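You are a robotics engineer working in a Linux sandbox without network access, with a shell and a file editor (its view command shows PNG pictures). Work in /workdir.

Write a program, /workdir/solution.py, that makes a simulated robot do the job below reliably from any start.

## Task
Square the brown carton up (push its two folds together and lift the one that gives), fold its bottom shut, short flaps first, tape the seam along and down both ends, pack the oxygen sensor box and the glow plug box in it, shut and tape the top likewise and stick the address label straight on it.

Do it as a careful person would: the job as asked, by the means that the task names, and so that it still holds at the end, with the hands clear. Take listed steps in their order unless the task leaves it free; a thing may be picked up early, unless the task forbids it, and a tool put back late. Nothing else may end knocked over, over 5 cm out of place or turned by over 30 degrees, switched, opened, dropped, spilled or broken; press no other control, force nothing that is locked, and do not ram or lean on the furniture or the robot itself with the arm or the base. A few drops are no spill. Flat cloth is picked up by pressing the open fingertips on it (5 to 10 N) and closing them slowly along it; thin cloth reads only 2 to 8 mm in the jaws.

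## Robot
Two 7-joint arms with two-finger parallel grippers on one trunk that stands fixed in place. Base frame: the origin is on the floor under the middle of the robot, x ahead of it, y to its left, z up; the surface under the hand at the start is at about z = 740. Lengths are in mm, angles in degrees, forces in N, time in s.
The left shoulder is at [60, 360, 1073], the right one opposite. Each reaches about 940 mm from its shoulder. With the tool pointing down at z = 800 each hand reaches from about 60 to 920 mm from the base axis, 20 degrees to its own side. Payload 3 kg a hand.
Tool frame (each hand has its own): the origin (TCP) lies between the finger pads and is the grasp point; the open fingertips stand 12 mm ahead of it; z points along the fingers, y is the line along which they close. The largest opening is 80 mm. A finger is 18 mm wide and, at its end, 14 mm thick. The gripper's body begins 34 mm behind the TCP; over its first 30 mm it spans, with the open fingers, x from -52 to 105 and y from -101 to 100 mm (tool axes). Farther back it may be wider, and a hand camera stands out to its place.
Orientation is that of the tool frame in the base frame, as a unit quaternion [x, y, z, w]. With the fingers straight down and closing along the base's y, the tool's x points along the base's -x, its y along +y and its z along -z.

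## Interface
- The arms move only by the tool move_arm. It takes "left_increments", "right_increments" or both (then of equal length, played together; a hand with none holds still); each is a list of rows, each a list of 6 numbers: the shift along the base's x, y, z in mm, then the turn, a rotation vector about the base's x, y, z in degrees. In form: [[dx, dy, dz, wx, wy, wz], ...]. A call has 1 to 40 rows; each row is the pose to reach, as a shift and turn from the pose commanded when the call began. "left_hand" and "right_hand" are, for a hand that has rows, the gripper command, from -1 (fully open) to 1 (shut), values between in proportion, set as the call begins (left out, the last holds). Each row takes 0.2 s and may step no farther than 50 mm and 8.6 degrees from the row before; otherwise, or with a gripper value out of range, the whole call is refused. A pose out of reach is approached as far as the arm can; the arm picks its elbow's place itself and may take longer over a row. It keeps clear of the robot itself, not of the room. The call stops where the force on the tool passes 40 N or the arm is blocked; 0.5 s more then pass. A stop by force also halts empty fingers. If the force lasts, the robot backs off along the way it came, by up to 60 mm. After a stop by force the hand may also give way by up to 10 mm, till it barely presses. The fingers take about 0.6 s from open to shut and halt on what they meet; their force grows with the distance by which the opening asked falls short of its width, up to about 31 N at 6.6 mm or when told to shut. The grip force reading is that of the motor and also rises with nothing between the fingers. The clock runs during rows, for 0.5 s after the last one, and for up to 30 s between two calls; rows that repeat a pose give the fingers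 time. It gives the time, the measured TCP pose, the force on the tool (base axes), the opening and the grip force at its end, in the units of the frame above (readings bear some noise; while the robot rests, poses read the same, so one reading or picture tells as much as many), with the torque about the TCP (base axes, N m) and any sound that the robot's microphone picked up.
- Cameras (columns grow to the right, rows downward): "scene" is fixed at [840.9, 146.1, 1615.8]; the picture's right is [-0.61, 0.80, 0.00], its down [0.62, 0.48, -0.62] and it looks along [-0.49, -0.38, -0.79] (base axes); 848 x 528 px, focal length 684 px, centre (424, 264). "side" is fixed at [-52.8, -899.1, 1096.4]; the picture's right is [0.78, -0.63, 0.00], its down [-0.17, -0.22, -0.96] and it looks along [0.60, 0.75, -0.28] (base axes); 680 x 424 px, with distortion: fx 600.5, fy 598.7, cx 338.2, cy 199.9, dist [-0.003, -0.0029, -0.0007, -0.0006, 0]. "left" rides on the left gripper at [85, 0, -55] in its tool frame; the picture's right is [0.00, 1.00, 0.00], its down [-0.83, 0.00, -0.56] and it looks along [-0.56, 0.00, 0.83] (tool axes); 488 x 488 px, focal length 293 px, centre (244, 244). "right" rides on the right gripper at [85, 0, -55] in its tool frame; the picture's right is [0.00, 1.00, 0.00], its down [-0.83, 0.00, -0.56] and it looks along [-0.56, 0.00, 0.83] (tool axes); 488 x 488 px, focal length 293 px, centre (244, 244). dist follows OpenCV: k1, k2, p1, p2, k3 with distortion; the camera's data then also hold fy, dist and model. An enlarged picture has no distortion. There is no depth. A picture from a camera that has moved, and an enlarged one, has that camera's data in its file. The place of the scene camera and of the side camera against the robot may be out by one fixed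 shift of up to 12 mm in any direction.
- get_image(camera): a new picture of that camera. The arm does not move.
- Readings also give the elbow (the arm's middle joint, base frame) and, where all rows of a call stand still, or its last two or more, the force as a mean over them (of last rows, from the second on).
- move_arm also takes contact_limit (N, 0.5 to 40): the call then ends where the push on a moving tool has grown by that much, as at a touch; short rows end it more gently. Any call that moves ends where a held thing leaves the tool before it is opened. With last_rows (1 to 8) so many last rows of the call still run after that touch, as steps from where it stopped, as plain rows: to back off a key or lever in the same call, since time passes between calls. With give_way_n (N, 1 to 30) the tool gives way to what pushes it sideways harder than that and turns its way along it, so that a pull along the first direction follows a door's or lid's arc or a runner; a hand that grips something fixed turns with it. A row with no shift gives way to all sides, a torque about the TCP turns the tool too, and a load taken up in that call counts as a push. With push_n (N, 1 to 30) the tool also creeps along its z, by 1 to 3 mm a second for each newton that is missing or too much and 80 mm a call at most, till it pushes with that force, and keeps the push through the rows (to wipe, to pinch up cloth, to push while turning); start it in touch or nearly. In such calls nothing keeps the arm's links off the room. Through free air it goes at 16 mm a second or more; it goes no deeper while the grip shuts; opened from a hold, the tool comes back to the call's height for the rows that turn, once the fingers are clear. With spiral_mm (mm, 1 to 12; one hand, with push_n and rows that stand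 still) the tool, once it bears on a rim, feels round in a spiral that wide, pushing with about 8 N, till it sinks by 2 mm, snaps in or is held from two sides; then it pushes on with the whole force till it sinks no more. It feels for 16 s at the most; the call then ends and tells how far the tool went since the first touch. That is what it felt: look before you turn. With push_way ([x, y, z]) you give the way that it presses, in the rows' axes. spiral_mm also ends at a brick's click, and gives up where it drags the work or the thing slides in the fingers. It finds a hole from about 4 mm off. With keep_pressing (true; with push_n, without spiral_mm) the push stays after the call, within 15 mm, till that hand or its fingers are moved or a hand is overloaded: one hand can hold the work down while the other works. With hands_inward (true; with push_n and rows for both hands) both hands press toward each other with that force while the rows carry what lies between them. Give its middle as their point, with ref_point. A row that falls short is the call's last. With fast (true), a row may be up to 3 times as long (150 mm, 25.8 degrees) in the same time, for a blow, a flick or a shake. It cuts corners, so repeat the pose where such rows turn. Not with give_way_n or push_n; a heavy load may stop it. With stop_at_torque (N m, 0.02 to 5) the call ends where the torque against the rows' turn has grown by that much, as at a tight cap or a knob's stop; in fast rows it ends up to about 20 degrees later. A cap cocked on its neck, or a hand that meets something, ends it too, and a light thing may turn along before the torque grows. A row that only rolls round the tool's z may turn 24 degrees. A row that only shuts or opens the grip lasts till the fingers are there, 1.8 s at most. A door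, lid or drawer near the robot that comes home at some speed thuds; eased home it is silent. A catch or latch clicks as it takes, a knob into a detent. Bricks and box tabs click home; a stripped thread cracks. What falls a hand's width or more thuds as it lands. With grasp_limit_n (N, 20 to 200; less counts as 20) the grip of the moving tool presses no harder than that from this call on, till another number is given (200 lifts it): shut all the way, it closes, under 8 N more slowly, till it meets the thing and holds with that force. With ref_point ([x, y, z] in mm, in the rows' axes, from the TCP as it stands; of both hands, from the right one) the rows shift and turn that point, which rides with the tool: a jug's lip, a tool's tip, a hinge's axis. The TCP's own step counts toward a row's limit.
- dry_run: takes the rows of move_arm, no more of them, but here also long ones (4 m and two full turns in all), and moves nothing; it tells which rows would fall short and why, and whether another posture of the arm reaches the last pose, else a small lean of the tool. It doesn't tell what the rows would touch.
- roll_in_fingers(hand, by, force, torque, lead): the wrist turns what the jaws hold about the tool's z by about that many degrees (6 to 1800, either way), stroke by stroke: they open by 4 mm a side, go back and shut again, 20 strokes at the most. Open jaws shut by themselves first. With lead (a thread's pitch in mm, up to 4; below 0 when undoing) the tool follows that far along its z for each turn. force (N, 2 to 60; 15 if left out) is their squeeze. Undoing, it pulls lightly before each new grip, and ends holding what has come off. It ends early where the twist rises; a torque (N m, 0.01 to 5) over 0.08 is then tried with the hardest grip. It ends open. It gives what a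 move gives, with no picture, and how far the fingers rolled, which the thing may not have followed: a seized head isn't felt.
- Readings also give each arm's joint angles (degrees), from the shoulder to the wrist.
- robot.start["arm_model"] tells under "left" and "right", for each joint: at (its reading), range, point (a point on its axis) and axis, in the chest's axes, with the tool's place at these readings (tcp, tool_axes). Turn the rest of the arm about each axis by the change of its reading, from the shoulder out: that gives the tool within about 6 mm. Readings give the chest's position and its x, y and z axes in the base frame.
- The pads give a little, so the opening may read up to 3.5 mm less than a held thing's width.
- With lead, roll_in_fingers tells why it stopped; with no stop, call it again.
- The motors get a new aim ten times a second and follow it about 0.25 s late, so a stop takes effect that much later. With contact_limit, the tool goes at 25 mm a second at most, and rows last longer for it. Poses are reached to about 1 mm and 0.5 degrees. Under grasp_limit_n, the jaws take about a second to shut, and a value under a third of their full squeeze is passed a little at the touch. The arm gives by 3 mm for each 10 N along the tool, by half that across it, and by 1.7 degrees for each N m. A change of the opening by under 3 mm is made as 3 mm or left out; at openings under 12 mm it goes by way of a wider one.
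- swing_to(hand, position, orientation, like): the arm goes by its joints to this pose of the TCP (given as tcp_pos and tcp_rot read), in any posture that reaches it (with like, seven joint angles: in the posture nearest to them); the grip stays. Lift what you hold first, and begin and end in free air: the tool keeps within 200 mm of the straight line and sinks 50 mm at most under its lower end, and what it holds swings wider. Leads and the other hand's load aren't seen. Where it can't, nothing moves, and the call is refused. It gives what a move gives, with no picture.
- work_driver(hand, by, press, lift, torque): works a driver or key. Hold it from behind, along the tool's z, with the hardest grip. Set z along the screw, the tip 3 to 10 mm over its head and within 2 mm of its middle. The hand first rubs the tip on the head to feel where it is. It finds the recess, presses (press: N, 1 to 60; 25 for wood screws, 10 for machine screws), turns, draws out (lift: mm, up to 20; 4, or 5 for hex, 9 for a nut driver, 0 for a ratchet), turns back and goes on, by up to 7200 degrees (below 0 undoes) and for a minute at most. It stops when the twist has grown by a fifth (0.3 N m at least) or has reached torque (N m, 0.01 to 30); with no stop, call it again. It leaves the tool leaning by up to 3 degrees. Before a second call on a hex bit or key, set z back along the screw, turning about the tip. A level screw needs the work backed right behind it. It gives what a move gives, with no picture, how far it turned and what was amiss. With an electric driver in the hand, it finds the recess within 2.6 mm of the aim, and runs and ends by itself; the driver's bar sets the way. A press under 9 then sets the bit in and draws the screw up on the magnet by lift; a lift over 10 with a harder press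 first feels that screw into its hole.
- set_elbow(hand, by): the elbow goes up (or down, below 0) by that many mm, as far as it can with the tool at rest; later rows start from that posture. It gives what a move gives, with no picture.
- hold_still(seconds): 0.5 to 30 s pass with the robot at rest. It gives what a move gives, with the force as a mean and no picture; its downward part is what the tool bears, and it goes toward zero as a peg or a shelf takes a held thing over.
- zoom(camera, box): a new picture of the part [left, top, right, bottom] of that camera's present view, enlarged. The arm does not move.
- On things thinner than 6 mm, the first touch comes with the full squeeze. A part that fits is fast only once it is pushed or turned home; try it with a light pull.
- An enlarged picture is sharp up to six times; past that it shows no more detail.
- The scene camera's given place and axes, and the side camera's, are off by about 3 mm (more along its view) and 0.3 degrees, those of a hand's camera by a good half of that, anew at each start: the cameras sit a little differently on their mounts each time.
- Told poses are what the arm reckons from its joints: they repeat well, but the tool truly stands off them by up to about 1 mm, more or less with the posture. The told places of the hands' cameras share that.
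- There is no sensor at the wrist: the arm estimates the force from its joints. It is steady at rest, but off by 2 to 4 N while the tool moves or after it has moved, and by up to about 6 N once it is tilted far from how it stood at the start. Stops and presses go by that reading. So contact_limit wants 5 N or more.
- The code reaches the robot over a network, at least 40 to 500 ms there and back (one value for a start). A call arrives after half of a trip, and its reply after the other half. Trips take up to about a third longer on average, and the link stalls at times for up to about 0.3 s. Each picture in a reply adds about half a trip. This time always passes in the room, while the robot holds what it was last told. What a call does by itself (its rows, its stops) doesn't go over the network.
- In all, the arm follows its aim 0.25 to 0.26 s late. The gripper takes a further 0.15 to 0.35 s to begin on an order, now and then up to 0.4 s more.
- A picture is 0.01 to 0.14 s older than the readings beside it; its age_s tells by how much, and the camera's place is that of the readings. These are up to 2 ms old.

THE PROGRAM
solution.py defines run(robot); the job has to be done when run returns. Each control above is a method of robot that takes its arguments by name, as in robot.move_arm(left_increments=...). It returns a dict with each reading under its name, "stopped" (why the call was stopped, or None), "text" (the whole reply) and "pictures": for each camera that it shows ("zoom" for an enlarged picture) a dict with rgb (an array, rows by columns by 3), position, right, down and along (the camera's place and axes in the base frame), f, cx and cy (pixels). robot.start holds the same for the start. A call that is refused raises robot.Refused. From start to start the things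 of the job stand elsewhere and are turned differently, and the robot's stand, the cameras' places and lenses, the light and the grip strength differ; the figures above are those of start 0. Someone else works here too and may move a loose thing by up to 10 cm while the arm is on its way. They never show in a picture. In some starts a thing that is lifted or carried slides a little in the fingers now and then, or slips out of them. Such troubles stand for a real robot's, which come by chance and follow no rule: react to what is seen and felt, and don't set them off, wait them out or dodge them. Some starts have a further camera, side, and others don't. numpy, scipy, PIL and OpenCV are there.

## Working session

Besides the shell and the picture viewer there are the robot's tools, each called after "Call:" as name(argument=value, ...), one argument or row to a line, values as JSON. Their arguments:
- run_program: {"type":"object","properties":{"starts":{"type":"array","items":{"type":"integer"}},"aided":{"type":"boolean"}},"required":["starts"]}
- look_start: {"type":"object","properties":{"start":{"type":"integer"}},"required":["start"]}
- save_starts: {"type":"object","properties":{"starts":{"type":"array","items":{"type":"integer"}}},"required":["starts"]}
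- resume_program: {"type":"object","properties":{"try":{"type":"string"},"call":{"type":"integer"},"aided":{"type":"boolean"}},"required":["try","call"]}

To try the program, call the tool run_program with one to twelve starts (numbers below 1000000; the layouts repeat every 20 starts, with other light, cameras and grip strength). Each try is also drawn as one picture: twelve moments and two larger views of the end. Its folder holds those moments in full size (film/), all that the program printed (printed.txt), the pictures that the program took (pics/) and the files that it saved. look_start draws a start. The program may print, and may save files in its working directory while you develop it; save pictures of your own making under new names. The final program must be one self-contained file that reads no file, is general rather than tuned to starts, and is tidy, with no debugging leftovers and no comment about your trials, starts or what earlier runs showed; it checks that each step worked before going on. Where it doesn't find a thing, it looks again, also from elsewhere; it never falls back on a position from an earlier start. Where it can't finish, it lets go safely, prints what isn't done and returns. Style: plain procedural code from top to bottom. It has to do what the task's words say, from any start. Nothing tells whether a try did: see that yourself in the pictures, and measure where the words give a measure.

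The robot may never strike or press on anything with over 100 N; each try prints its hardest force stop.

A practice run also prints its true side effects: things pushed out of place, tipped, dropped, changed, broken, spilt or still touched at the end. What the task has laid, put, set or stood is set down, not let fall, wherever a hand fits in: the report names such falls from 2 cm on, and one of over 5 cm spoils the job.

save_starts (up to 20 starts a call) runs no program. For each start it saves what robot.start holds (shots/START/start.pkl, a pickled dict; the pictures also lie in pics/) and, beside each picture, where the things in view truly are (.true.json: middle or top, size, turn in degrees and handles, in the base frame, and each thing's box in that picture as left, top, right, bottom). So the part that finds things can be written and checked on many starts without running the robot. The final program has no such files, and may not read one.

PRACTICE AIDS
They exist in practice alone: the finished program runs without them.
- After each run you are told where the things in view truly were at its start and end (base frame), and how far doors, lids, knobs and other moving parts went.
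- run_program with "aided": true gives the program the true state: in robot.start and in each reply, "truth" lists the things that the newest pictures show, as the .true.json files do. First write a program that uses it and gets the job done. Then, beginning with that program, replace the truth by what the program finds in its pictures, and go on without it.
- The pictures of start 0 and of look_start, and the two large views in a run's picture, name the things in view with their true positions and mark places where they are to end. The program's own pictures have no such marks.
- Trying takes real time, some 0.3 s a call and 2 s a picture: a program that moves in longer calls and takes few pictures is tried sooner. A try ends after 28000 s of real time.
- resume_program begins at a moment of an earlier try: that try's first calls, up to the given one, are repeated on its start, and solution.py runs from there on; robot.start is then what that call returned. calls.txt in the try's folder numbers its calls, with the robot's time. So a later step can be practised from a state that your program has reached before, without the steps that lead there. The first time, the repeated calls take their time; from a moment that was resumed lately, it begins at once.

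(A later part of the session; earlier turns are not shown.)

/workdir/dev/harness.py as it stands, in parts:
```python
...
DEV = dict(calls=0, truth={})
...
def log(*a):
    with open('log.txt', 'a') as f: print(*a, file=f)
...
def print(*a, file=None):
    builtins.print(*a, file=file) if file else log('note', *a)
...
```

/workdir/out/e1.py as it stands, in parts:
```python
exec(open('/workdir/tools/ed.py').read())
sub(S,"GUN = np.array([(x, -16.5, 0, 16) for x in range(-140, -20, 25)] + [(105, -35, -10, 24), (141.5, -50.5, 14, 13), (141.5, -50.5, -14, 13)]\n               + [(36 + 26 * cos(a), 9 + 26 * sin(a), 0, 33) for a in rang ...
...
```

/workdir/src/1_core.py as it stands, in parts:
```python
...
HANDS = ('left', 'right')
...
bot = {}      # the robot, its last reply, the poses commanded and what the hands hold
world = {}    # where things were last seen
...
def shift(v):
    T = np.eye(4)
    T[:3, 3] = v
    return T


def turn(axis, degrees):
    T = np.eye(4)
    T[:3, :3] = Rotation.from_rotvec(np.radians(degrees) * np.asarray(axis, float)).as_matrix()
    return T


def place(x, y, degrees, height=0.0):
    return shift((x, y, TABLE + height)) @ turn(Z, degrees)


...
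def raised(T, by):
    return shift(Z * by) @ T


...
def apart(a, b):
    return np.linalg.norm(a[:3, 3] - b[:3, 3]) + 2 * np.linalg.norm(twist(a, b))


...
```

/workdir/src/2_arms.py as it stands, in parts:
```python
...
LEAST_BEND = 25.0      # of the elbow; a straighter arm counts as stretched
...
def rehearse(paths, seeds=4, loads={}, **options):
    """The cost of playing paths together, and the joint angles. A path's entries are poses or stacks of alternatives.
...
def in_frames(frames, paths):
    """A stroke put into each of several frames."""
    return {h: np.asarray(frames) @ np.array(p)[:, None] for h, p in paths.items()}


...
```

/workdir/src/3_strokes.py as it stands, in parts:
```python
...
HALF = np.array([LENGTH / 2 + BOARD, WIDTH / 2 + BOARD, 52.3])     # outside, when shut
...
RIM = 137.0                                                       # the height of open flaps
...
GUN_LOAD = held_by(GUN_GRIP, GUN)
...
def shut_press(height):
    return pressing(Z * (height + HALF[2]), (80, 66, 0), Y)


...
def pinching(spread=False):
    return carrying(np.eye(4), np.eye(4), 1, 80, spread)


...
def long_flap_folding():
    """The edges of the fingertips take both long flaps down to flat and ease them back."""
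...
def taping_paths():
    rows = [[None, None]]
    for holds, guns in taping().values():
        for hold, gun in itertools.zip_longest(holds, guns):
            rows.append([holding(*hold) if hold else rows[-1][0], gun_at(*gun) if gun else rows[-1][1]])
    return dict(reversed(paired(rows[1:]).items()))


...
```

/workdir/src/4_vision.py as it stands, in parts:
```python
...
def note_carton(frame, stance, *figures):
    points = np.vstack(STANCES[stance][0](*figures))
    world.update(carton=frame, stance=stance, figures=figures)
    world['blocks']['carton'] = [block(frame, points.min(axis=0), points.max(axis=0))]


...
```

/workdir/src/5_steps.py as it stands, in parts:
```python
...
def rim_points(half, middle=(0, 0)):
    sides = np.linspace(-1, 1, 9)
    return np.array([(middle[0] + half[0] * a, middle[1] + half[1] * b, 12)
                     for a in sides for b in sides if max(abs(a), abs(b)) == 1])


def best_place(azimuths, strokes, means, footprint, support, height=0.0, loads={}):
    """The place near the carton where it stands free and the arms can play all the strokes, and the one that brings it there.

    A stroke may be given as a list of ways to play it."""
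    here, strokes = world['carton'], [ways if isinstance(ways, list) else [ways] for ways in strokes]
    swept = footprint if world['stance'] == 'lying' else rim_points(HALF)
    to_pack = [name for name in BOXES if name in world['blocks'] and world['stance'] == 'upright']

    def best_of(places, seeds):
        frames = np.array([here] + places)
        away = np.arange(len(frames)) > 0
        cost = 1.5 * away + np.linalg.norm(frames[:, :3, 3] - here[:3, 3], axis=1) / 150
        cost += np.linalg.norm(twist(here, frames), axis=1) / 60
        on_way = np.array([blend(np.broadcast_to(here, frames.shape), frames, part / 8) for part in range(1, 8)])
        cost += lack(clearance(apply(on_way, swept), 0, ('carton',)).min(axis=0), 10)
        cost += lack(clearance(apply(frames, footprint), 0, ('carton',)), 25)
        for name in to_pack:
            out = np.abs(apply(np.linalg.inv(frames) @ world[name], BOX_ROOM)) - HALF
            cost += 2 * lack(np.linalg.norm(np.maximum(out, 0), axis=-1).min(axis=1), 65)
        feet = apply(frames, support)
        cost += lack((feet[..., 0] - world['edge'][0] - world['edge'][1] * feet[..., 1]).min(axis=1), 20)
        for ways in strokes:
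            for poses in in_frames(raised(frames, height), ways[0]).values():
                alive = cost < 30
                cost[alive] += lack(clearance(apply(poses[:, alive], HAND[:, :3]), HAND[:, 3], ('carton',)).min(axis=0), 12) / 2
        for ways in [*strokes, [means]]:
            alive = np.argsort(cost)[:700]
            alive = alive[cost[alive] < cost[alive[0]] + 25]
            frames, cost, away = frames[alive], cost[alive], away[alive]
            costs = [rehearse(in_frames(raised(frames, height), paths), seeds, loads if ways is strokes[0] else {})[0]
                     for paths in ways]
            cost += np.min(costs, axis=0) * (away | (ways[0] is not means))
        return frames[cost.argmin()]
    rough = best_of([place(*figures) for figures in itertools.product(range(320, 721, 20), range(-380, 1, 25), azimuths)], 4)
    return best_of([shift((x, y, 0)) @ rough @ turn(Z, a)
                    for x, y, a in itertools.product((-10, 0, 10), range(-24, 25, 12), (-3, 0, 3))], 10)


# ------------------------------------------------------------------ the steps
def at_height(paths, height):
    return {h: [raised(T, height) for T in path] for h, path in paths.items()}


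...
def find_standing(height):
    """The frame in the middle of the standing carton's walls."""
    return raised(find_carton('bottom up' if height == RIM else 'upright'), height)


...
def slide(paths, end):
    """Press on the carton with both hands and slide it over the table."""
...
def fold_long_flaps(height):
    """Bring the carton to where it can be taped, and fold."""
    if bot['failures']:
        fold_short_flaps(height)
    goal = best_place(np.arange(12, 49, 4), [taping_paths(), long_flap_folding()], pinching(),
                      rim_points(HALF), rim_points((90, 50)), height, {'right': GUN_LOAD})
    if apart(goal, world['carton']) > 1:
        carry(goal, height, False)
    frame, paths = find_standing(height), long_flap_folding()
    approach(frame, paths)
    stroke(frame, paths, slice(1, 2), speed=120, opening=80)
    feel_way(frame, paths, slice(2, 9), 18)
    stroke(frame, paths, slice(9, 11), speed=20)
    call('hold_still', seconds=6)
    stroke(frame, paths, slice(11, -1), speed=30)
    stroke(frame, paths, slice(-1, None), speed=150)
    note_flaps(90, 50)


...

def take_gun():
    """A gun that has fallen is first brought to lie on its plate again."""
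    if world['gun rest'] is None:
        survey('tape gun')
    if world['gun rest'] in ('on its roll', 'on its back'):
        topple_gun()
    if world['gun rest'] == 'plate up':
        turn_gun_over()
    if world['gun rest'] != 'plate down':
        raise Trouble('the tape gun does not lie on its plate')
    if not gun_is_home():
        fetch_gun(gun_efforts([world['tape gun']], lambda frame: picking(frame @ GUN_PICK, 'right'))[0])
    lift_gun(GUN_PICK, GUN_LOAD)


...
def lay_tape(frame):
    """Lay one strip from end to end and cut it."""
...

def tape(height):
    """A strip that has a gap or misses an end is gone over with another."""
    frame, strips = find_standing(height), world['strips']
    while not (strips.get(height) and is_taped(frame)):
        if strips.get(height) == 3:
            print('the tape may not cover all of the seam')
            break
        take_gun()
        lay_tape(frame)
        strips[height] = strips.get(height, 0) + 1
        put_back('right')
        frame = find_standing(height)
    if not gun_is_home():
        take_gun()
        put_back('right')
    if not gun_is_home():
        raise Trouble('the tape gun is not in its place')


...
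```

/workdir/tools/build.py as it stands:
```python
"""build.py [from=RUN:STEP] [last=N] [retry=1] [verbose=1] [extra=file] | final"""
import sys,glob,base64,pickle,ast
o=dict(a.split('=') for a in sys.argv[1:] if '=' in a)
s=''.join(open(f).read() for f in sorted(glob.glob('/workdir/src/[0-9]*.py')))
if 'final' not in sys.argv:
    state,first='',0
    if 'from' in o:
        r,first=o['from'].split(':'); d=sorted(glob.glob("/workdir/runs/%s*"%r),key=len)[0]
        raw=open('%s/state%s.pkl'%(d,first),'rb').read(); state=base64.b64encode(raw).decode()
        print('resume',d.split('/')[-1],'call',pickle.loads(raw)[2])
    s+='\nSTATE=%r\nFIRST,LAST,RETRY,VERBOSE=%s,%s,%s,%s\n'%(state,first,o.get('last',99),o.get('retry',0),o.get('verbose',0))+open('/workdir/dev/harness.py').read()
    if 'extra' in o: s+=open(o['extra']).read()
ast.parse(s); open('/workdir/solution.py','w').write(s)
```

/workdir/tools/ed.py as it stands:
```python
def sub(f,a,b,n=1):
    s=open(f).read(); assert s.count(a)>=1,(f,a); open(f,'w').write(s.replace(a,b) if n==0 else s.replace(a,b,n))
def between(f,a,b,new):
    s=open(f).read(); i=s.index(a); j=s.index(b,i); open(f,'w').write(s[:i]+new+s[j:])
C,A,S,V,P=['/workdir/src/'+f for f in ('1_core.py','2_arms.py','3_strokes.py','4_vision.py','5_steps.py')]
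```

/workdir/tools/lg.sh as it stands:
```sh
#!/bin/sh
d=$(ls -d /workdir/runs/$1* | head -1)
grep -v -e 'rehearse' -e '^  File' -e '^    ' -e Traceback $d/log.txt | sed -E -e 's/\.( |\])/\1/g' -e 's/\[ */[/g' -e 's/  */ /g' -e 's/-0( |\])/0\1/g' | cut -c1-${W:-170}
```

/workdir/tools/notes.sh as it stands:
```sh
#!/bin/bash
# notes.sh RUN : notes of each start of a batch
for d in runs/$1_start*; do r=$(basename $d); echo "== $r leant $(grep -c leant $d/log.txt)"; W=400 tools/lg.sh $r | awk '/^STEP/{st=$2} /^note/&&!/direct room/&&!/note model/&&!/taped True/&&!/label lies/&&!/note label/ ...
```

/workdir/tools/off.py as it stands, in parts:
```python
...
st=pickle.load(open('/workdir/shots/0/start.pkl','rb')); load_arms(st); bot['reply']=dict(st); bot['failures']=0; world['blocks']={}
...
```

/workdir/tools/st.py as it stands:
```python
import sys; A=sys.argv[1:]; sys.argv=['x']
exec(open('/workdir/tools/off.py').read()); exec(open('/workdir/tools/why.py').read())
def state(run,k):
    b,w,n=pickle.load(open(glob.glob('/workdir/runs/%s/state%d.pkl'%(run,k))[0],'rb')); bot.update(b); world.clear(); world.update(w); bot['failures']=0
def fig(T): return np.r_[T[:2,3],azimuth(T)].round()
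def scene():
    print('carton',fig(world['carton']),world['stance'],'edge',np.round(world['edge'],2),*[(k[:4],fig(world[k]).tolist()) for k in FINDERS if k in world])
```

```bash
cd /workdir && cp -r src out/src_v18 && python3 - <<'E'
exec(open('tools/ed.py').read())
sub(P,"def best_place(azimuths, strokes, means, footprint, support, height=0.0, loads={}):","def best_place(azimuths, strokes, means, footprint, support, height=0.0, loads={}, errors=(0,)):")
sub(P,'''    A stroke may be given as a list of ways to play it."""''','''    A stroke may be given as a list of ways to play it. The first one is played with the loads, and has to fit
    also where the carton comes to stand turned by any of the errors."""''')
sub(P,"    def best_of(places, seeds):","    def best_of(places, seeds, errors):")
sub(P,'''            costs = [rehearse(in_frames(raised(frames, height), paths), seeds, loads if ways is strokes[0] else {})[0]
                     for paths in ways]
            cost += np.min(costs, axis=0) * (away | (ways[0] is not means))
''','''            held, turns = (loads, errors) if ways is strokes[0] else ({}, (0,))
            costs = [[rehearse(in_frames(raised(frames @ turn(Z, a), height), paths), seeds, held)[0] for paths in ways]
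                     for a in turns]
            cost += np.min(costs, axis=1).mean(axis=0) * (away | (ways[0] is not means))
''')
sub(P,"range(-380, 1, 25), azimuths)], 4)","range(-380, 1, 25), azimuths)], 4, (0,))")
sub(P,"range(-24, 25, 12), (-3, 0, 3))], 10)","range(-24, 25, 12), (-3, 0, 3))], 10, errors)")
sub(P,'''

# ------------------------------------------------------------------ the steps
''','''

def taping_place(height, means, *further):
    return best_place(np.arange(12, 49, 4), [taping_paths(), *further], means, rim_points(HALF), rim_points((75, 50)),
                      height, {'right': GUN_LOAD}, (-1.5, 0, 1.5))


# ------------------------------------------------------------------ the steps
''')
sub(P,'''    goal = best_place(np.arange(12, 49, 4), [taping_paths(), long_flap_folding()], pinching(),
                      rim_points(HALF), rim_points((90, 50)), height, {'right': GUN_LOAD})
''','''    goal = taping_place(height, pinching(), long_flap_folding())
''')
sub(P,'''def tape(height):
''','''def make_room_for_taping(frame, height):
    """A carton that has come to stand where the gun cannot go all the way is slid to a better place."""
    if rehearse(in_frames([frame], taping_paths()), 20, {'right': GUN_LOAD})[0][0] > 30:
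        goal = taping_place(height, shut_press(0))
        if apart(goal, world['carton']) > 1:
            slide(shut_press(height), goal)
            return find_standing(height)
    return frame


def tape(height):
''')
sub(P,'''        take_gun()
        lay_tape(frame)
''','''        frame = make_room_for_taping(frame, height)
        take_gun()
        lay_tape(frame)
''')
E
cat > out/s94d.py <<'E'
exec(open('/workdir/tools/st.py').read())
def check(tag,height):
    t=time.time(); g=taping_place(height,pinching(),long_flap_folding()); t=time.time()-t
    C=[(0,0),(-5,0),(5,0),(0,-1),(0,1),(0,-2),(0,2),(5,1),(-5,-1)]
    c=rehearse(in_frames(np.array([shift(X*x)@raised(g,height)@turn(Z,a) for x,a in C]),taping_paths()),20,{'right':GUN_LOAD})[0]
    print(tag,'edge %.0f'%world['edge'][0],fig(world['carton']),'->',fig(g),c.round(),'%.0fs'%t,flush=True)
if A[0]=='a':
    state('127_start94',99); note_carton(place(600,-200,45),'bottom up',90,90,0,0,0); check('94',RIM)
    for r in ('113_start34',):
        state(r,5); check(r,RIM); state(r,13); check(r,HALF[2])
else:
    for r in ('113_start30','112_start37','112_start20'):
        state(r,5); check(r,RIM)
E
(python3 out/s94d.py a & python3 out/s94d.py b; wait); grep -h " place" runs/113_start30/log.txt runs/112_start37/log.txt runs/112_start20/log.txt runs/113_start34/log.txt| tr '\n' ' '
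```

```text
94 edge 480 [ 600. -200.   45.] -> [ 570. -204.   16.] [ 7.  8.  6.  9.  5. 12.  4.  4. 11.] 37s
113_start30 edge 328 [ 457. -193.   82.] -> [ 440. -179.   44.] [1. 1. 2. 1. 2. 2. 4. 3. 2.] 53s
113_start34 edge 480 [ 618. -166.   73.] -> [ 570. -204.   16.] [ 7.  8.  6.  9.  5. 12.  4.  4. 11.] 39s
112_start37 edge 380 [ 551. -241.   70.] -> [ 500. -143.   35.] [4. 4. 6. 3. 3. 5. 2. 3. 5.] 53s
113_start34 edge 480 [ 599. -178.   78.] -> [ 590. -168.   19.] [ 1.  1.  9.  1.  1.  2. 34. 90.  1.] 44s
112_start20 edge 180 [ 488. -219.   50.] -> [ 420. -205.   44.] [1. 1. 1. 1. 1. 1. 2. 2. 1.] 65s
 place [ 420. -242.   90.] 18s  place [ 460.  -192.    82.5] 22s  place [ 458.8 -191.9   82.4] 33s  place [ 450. -179.   41.] 45s  place [ 460. -180.   10.] 36s  place [ 510. -242.   58.] 27s  place [ 530. -243.   28.] 47s  place [ 535.9 -244.5   29.2] 22s  place [ 560.  -143.    82.5] 33s  place [ 550.  -243.    69.5] 18s  place [ 550.5 -241.6   69.5] 27s  place [ 580. -168.   16.] 27s  place [ 578.9 -168.6   17.4] 38s  place [ 610. -167.   65.] 25s  place [ 570. -168.   22.] 39s  place [ 570. -168.   37.] 23s  place [ 360. -242.  103.] 7s  place [ 350.  -293.    67.5] 17s  place [ 490. -217.   50.] 34s  place [ 430. -205.   40.] 29s  place [ 460. -193.   15.] 30s  place [ 500. -243.   52.] 38s  place [ 490. -292.   26.] 45s  place [ 500. -292.   58.] 37s  place [ 490. -293.   26.] 50s  place [ 500. -292.   38.] 16s  place [ 580. -193.   93.] 19s  place [ 620.  -180.    79.5] 22s  place [ 620. -167.   73.] 17s  place [ 590. -204.   12.] 29s  place [ 590. -193.   10.] 25s  place [ 599.4 -210.3    9.8] 35s  place [ 600. -180.   78.] 13s  place [ 600. -180.   16.] 25s  place [ 610. -181.   38.] 24s 
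```

```bash
cd /workdir && cat > out/x_force.py <<'E'

_up=upgrade
def upgrade():
    _up()
    for h in HANDS: bot[h,'arm']['range'][0,3]=LEAST_BEND
def make_room_for_taping(frame, height):
    if not DEV.get(('slid',height)):
        DEV['slid',height]=1
        goal = taping_place(height, shut_press(0))
        log('note slide', fig(world['carton']), fig(goal))
        if apart(goal, world['carton']) < 1: goal = shift((-10,-15,0)) @ goal @ turn(Z,3)
        slide(shut_press(height), goal)
        return find_standing(height)
    return frame
E
python3 tools/build.py from=113_start34:6 retry=1 verbose=1 extra=out/x_force.py
```

```text
resume 113_start34 call 158
```

Call:
resume_program(
  try="113_start34",
  call=158,
  aided=true,
)

```text
start 34: the program ran to its end; ended at 1436 s after 392 calls; force stops 0; side effects: none; picture: runs/128_start34/film.png
truly, at the start (base frame, mm): brown carton middle [619.0, -207.0, 742.0], turned -78.0 degrees; oxygen sensor box middle [654.0, 48.0, 760.0], turned -149.0 degrees; brown carton inside top [576.0, -217.0, 828.0], turned -78.0 degrees; glow plug box middle [631.0, 187.0, 757.0], turned -78.0 degrees; address label middle [863.0, -1.0, 815.0], turned -91.0 degrees; brown carton back bottom flap middle [563.0, -393.0, 752.0], turned to 0.0 degrees (shut 90.0, open 0.0); brown carton right bottom flap middle [574.0, -427.0, 745.0], turned to -0.0 degrees (shut 90.0, open 0.0); brown carton front bottom flap middle [528.0, -227.0, 742.0], turned to 0.0 degrees (shut 90.0, open 0.0); brown carton left bottom flap middle [524.0, -192.0, 749.0], turned to 0.0 degrees (shut 90.0, open 0.0); brown carton back wall middle [655.0, -373.0, 752.0], turned to 178.0 degrees (shut 90.0, open 0.0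); brown carton right wall middle [662.0, -408.0, 745.0], turned to 2.0 degrees (shut 90.0, open 0.0); brown carton left wall middle [612.0, -173.0, 749.0], turned to 2.0 degrees (shut 90.0, open 0.0); brown carton back top flap middle [747.0, -354.0, 752.0], turned to 0.0 degrees (shut 90.0, open 0.0); brown carton right top flap middle [750.0, -389.0, 745.0], turned to -0.0 degrees (shut 90.0, open 0.0); brown carton front top flap middle [711.0, -188.0, 742.0], turned to 0.0 degrees (shut 90.0, open 0.0); brown carton left top flap middle [700.0, -154.0, 749.0], turned to 0.0 degrees (shut 90.0, open 0.0)
truly, at the end (base frame, mm): brown carton middle [559.0, -147.0, 792.0], turned 35.0 degrees; oxygen sensor box middle [614.0, -226.0, 764.0], turned 125.0 degrees; brown carton inside top [609.0, -219.0, 748.0], turned 35.0 degrees; glow plug box middle [602.0, -209.0, 801.0], turned 125.0 degrees; address label middle [630.0, -255.0, 845.0], turned -55.0 degrees
truly, parts that move: brown carton back bottom flap turns from 90 (shut) to 0 (open) degrees: 0 at the start, -12.1 to 90.5 on the way, 90 at the end; brown carton right bottom flap turns from 90 (shut) to 0 (open) degrees: -0 at the start, -0 to 172 on the way, 91.7 at the end; brown carton front bottom flap turns from 90 (shut) to 0 (open) degrees: 0 at the start, -11.8 to 90.5 on the way, 90 at the end; brown carton left bottom flap turns from 90 (shut) to 0 (open) degrees: 0 at the start, 0 to 172 on the way, 92.5 at the end; brown carton back wall turns from 90 (shut) to 0 (open) degrees: 178 at the start, 45 to 178 on the way, 91.5 at the end; brown carton right wall turns from 90 (shut) to 0 (open) degrees: 2 at the start, 2 to 135 on the way, 88.5 at the end; brown carton left wall turns from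 90 (shut) to 0 (open) degrees: 2 at the start, 2 to 135 on the way, 88.5 at the end; brown carton back top flap turns from 90 (shut) to 0 (open) degrees: 0 at the start, -12.2 to 90.5 on the way, 90.4 at the end
DONE to 18 call 547 MB 347 cpu 308
```

```bash
cd /workdir; tools/notes.sh 128; W=230 tools/lg.sh 128 | grep -A16 "note slide" | grep -v "^ fit\|hover" | cut -c1-230; W=200 tools/lg.sh 128 | grep "^ place\|^STEP" | tr '\n' ';' | cut -c1-1500
```

```text
== 128_start34 leant 0
      1 6: note slide [586.6 -203.4 11.7] [570 -204 16]
      1 14: note slide [588.2 -203.3 15.6] [588.2 -203.3 15.6]
note slide [586.6 -203.4 11.7] [570 -204 16]
 #164 swing L[652 -123 1112] F[-1 0 2] o80 R[436 -332 1328] F[0 0 1] o80.0 
 #165 swing L[652 -123 1112] F[-2 -2 0] o80 R[522 -284 1112] F[1 -1 0] o80.0 
 #166 move_ L[652 -122 1111] F[-2 -1 1] o80 R[521 -284 1112] F[1 -1 1] o80.0 
 #169 move_ L[652 -122 992] F[-1 0 0] o50 R[521 -284 991] F[0 1 0] o49.9 
 #170 move_ L[652 -123 953] F[1 -2 6] o50 R[521 -283 952] F[-1 2 6] o49.9 | [573 -119 876] -168.0 t90 bbf=71 fbf=68 lbf=97 rbf=96
 #171 move_ L[652 -123 950] F[-1 -3 8] o50 R[522 -284 948] F[-1 2 6] o49.9 | [573 -119 876] -168.0 t90 bbf=77 fbf=72 lbf=97 rbf=96
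 #172 move_ L[652 -123 950] F[-1 -3 8] o50 R[522 -284 947] F[-1 2 5] o49.9 | [573 -119 876] -168.0 t90 bbf=79 fbf=73 lbf=97 rbf=96
 #173 move_ L[630 -118 950] F[2 0 5] o50 R[511 -289 946] F[2 2 6] o49.6 | [551 -120 876] -164.0 t90 bbf=81 btf=2 fbf=73 lbf=97 lw=88 rbf=96
 #174 move_ L[628 -119 1110] F[-1 -1 1] o50 R[510 -290 1111] F[0 0 -1] o49.9 | [552 -120 876] -166.0 t90 bbf=52 fbf=52 lbf=97 rbf=96
 #175 swing L[519 84 1279] F[-1 0 1] o50 R[510 -290 1111] F[-1 0 0] o49.9 
 #176 swing L[519 84 1279] F[0 0 1] o50 R[417 -332 1330] F[0 0 0] o49.9 
 #177 move_ L[520 84 1278] F[-1 0 1] o50 R[418 -331 1330] F[0 1 0] o49.9 
 #178 move_ L[520 84 1278] F[-2 0 1] o80 R[418 -331 1330] F[0 0 0] o80.0 
--
note slide [588.2 -203.3 15.6] [588.2 -203.3 15.6]
 #405 swing L[647 -119 1026] F[-1 0 0] o80 R[673 -344 1226] F[-1 0 1] o80.0 
 #406 swing L[647 -118 1026] F[-2 0 1] o80 R[529 -288 1027] F[-1 1 1] o80.0 
 #407 move_ L[647 -118 1026] F[-1 0 1] o80 R[529 -289 1026] F[-1 1 1] o80.0 
 #410 move_ L[648 -118 907] F[-2 0 -1] o50 R[529 -289 906] F[-1 0 1] o49.9 
 #411 move_ L[648 -119 869] F[-1 -1 5] o50 R[530 -288 868] F[1 2 6] o49.8 | [566 -120 792] 16.0 t90 btf=71 ftf=69 lbf=93 ltf=97 lw=88 rbf=92 rtf=95
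 #412 move_ L[648 -120 866] F[0 -2 7] o50 R[530 -288 864] F[-1 2 8] o49.9 | [566 -120 792] 16.0 t90 btf=77 ftf=75 lbf=93 ltf=97 lw=88 rbf=92 rtf=95
 #413 move_ L[648 -119 865] F[0 -2 6] o50 R[530 -288 864] F[1 2 7] o49.9 
 #414 move_ L[634 -130 864] F[0 1 5] o50 R[524 -306 864] F[1 2 6] o49.8 | [553 -134 792] 19.0 t90 btf=78 ftf=77 lbf=93 ltf=97 lw=88 rbf=92 rtf=95
 #415 move_ L[632 -131 1026] F[-2 1 -1] o50 R[523 -308 1026] F[-1 0 0] o49.9 | [553 -134 792] 18.0 t90 btf=52 ftf=53 lbf=93 ltf=97 lw=88 rbf=92 rtf=95
 #416 swing L[536 22 1180] F[-2 0 1] o50 R[523 -308 1026] F[-2 0 1] o49.9 
 #417 swing L[536 21 1180] F[-2 0 0] o50 R[453 -323 1223] F[-1 0 1] o49.9 
 #418 move_ L[536 21 1180] F[-2 0 1] o50 R[455 -323 1222] F[-1 0 2] o49.9 
 #419 move_ L[536 21 1180] F[-2 0 1] o80 R[455 -323 1222] F[-1 0 2] o80.0 
STEP 6 tape the bottom call 158 t 424.6; place [570 -204 16] 35s;STEP 7 turn the carton on end call 240 t 635.0; place [575.9 -204.6 16.8] 35s;STEP 8 set it upright call 262 t 709.1;STEP 9 open the top call 278 t 750.3; place [600 -180 78] 20s;STEP 10 pack the oxygen sensor box call 301 t 827.0;STEP 11 pack the glow plug box call 325 t 882.6;STEP 12 fold the short top flaps call 349 t 935.9;STEP 13 fold the long top flaps call 370 t 979.3; place [590 -204 16] 40s;STEP 14 tape the top call 399 t 1072.0; place [588.2 -203.3 15.6] 44s;STEP 15 turn the carton for the label call 481 t 1280.5; place [610 -218 37] 17s;STEP 16 take the label call 503 t 1331.0;STEP 17 stick the label on call 517 t 1361.3;STEP 18 smooth the label call 529 t 1395.0;
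```

```bash
cd /workdir && python3 tools/build.py final && cp solution.py final_v19.py && python3 -m pyflakes solution.py 2>&1 | head; awk 'length>130' solution.py | wc -l; grep -n "open(\|pickle\|imwrite\|truth" solution.py
```

```text
python3.13: No module named pyflakes
1
```

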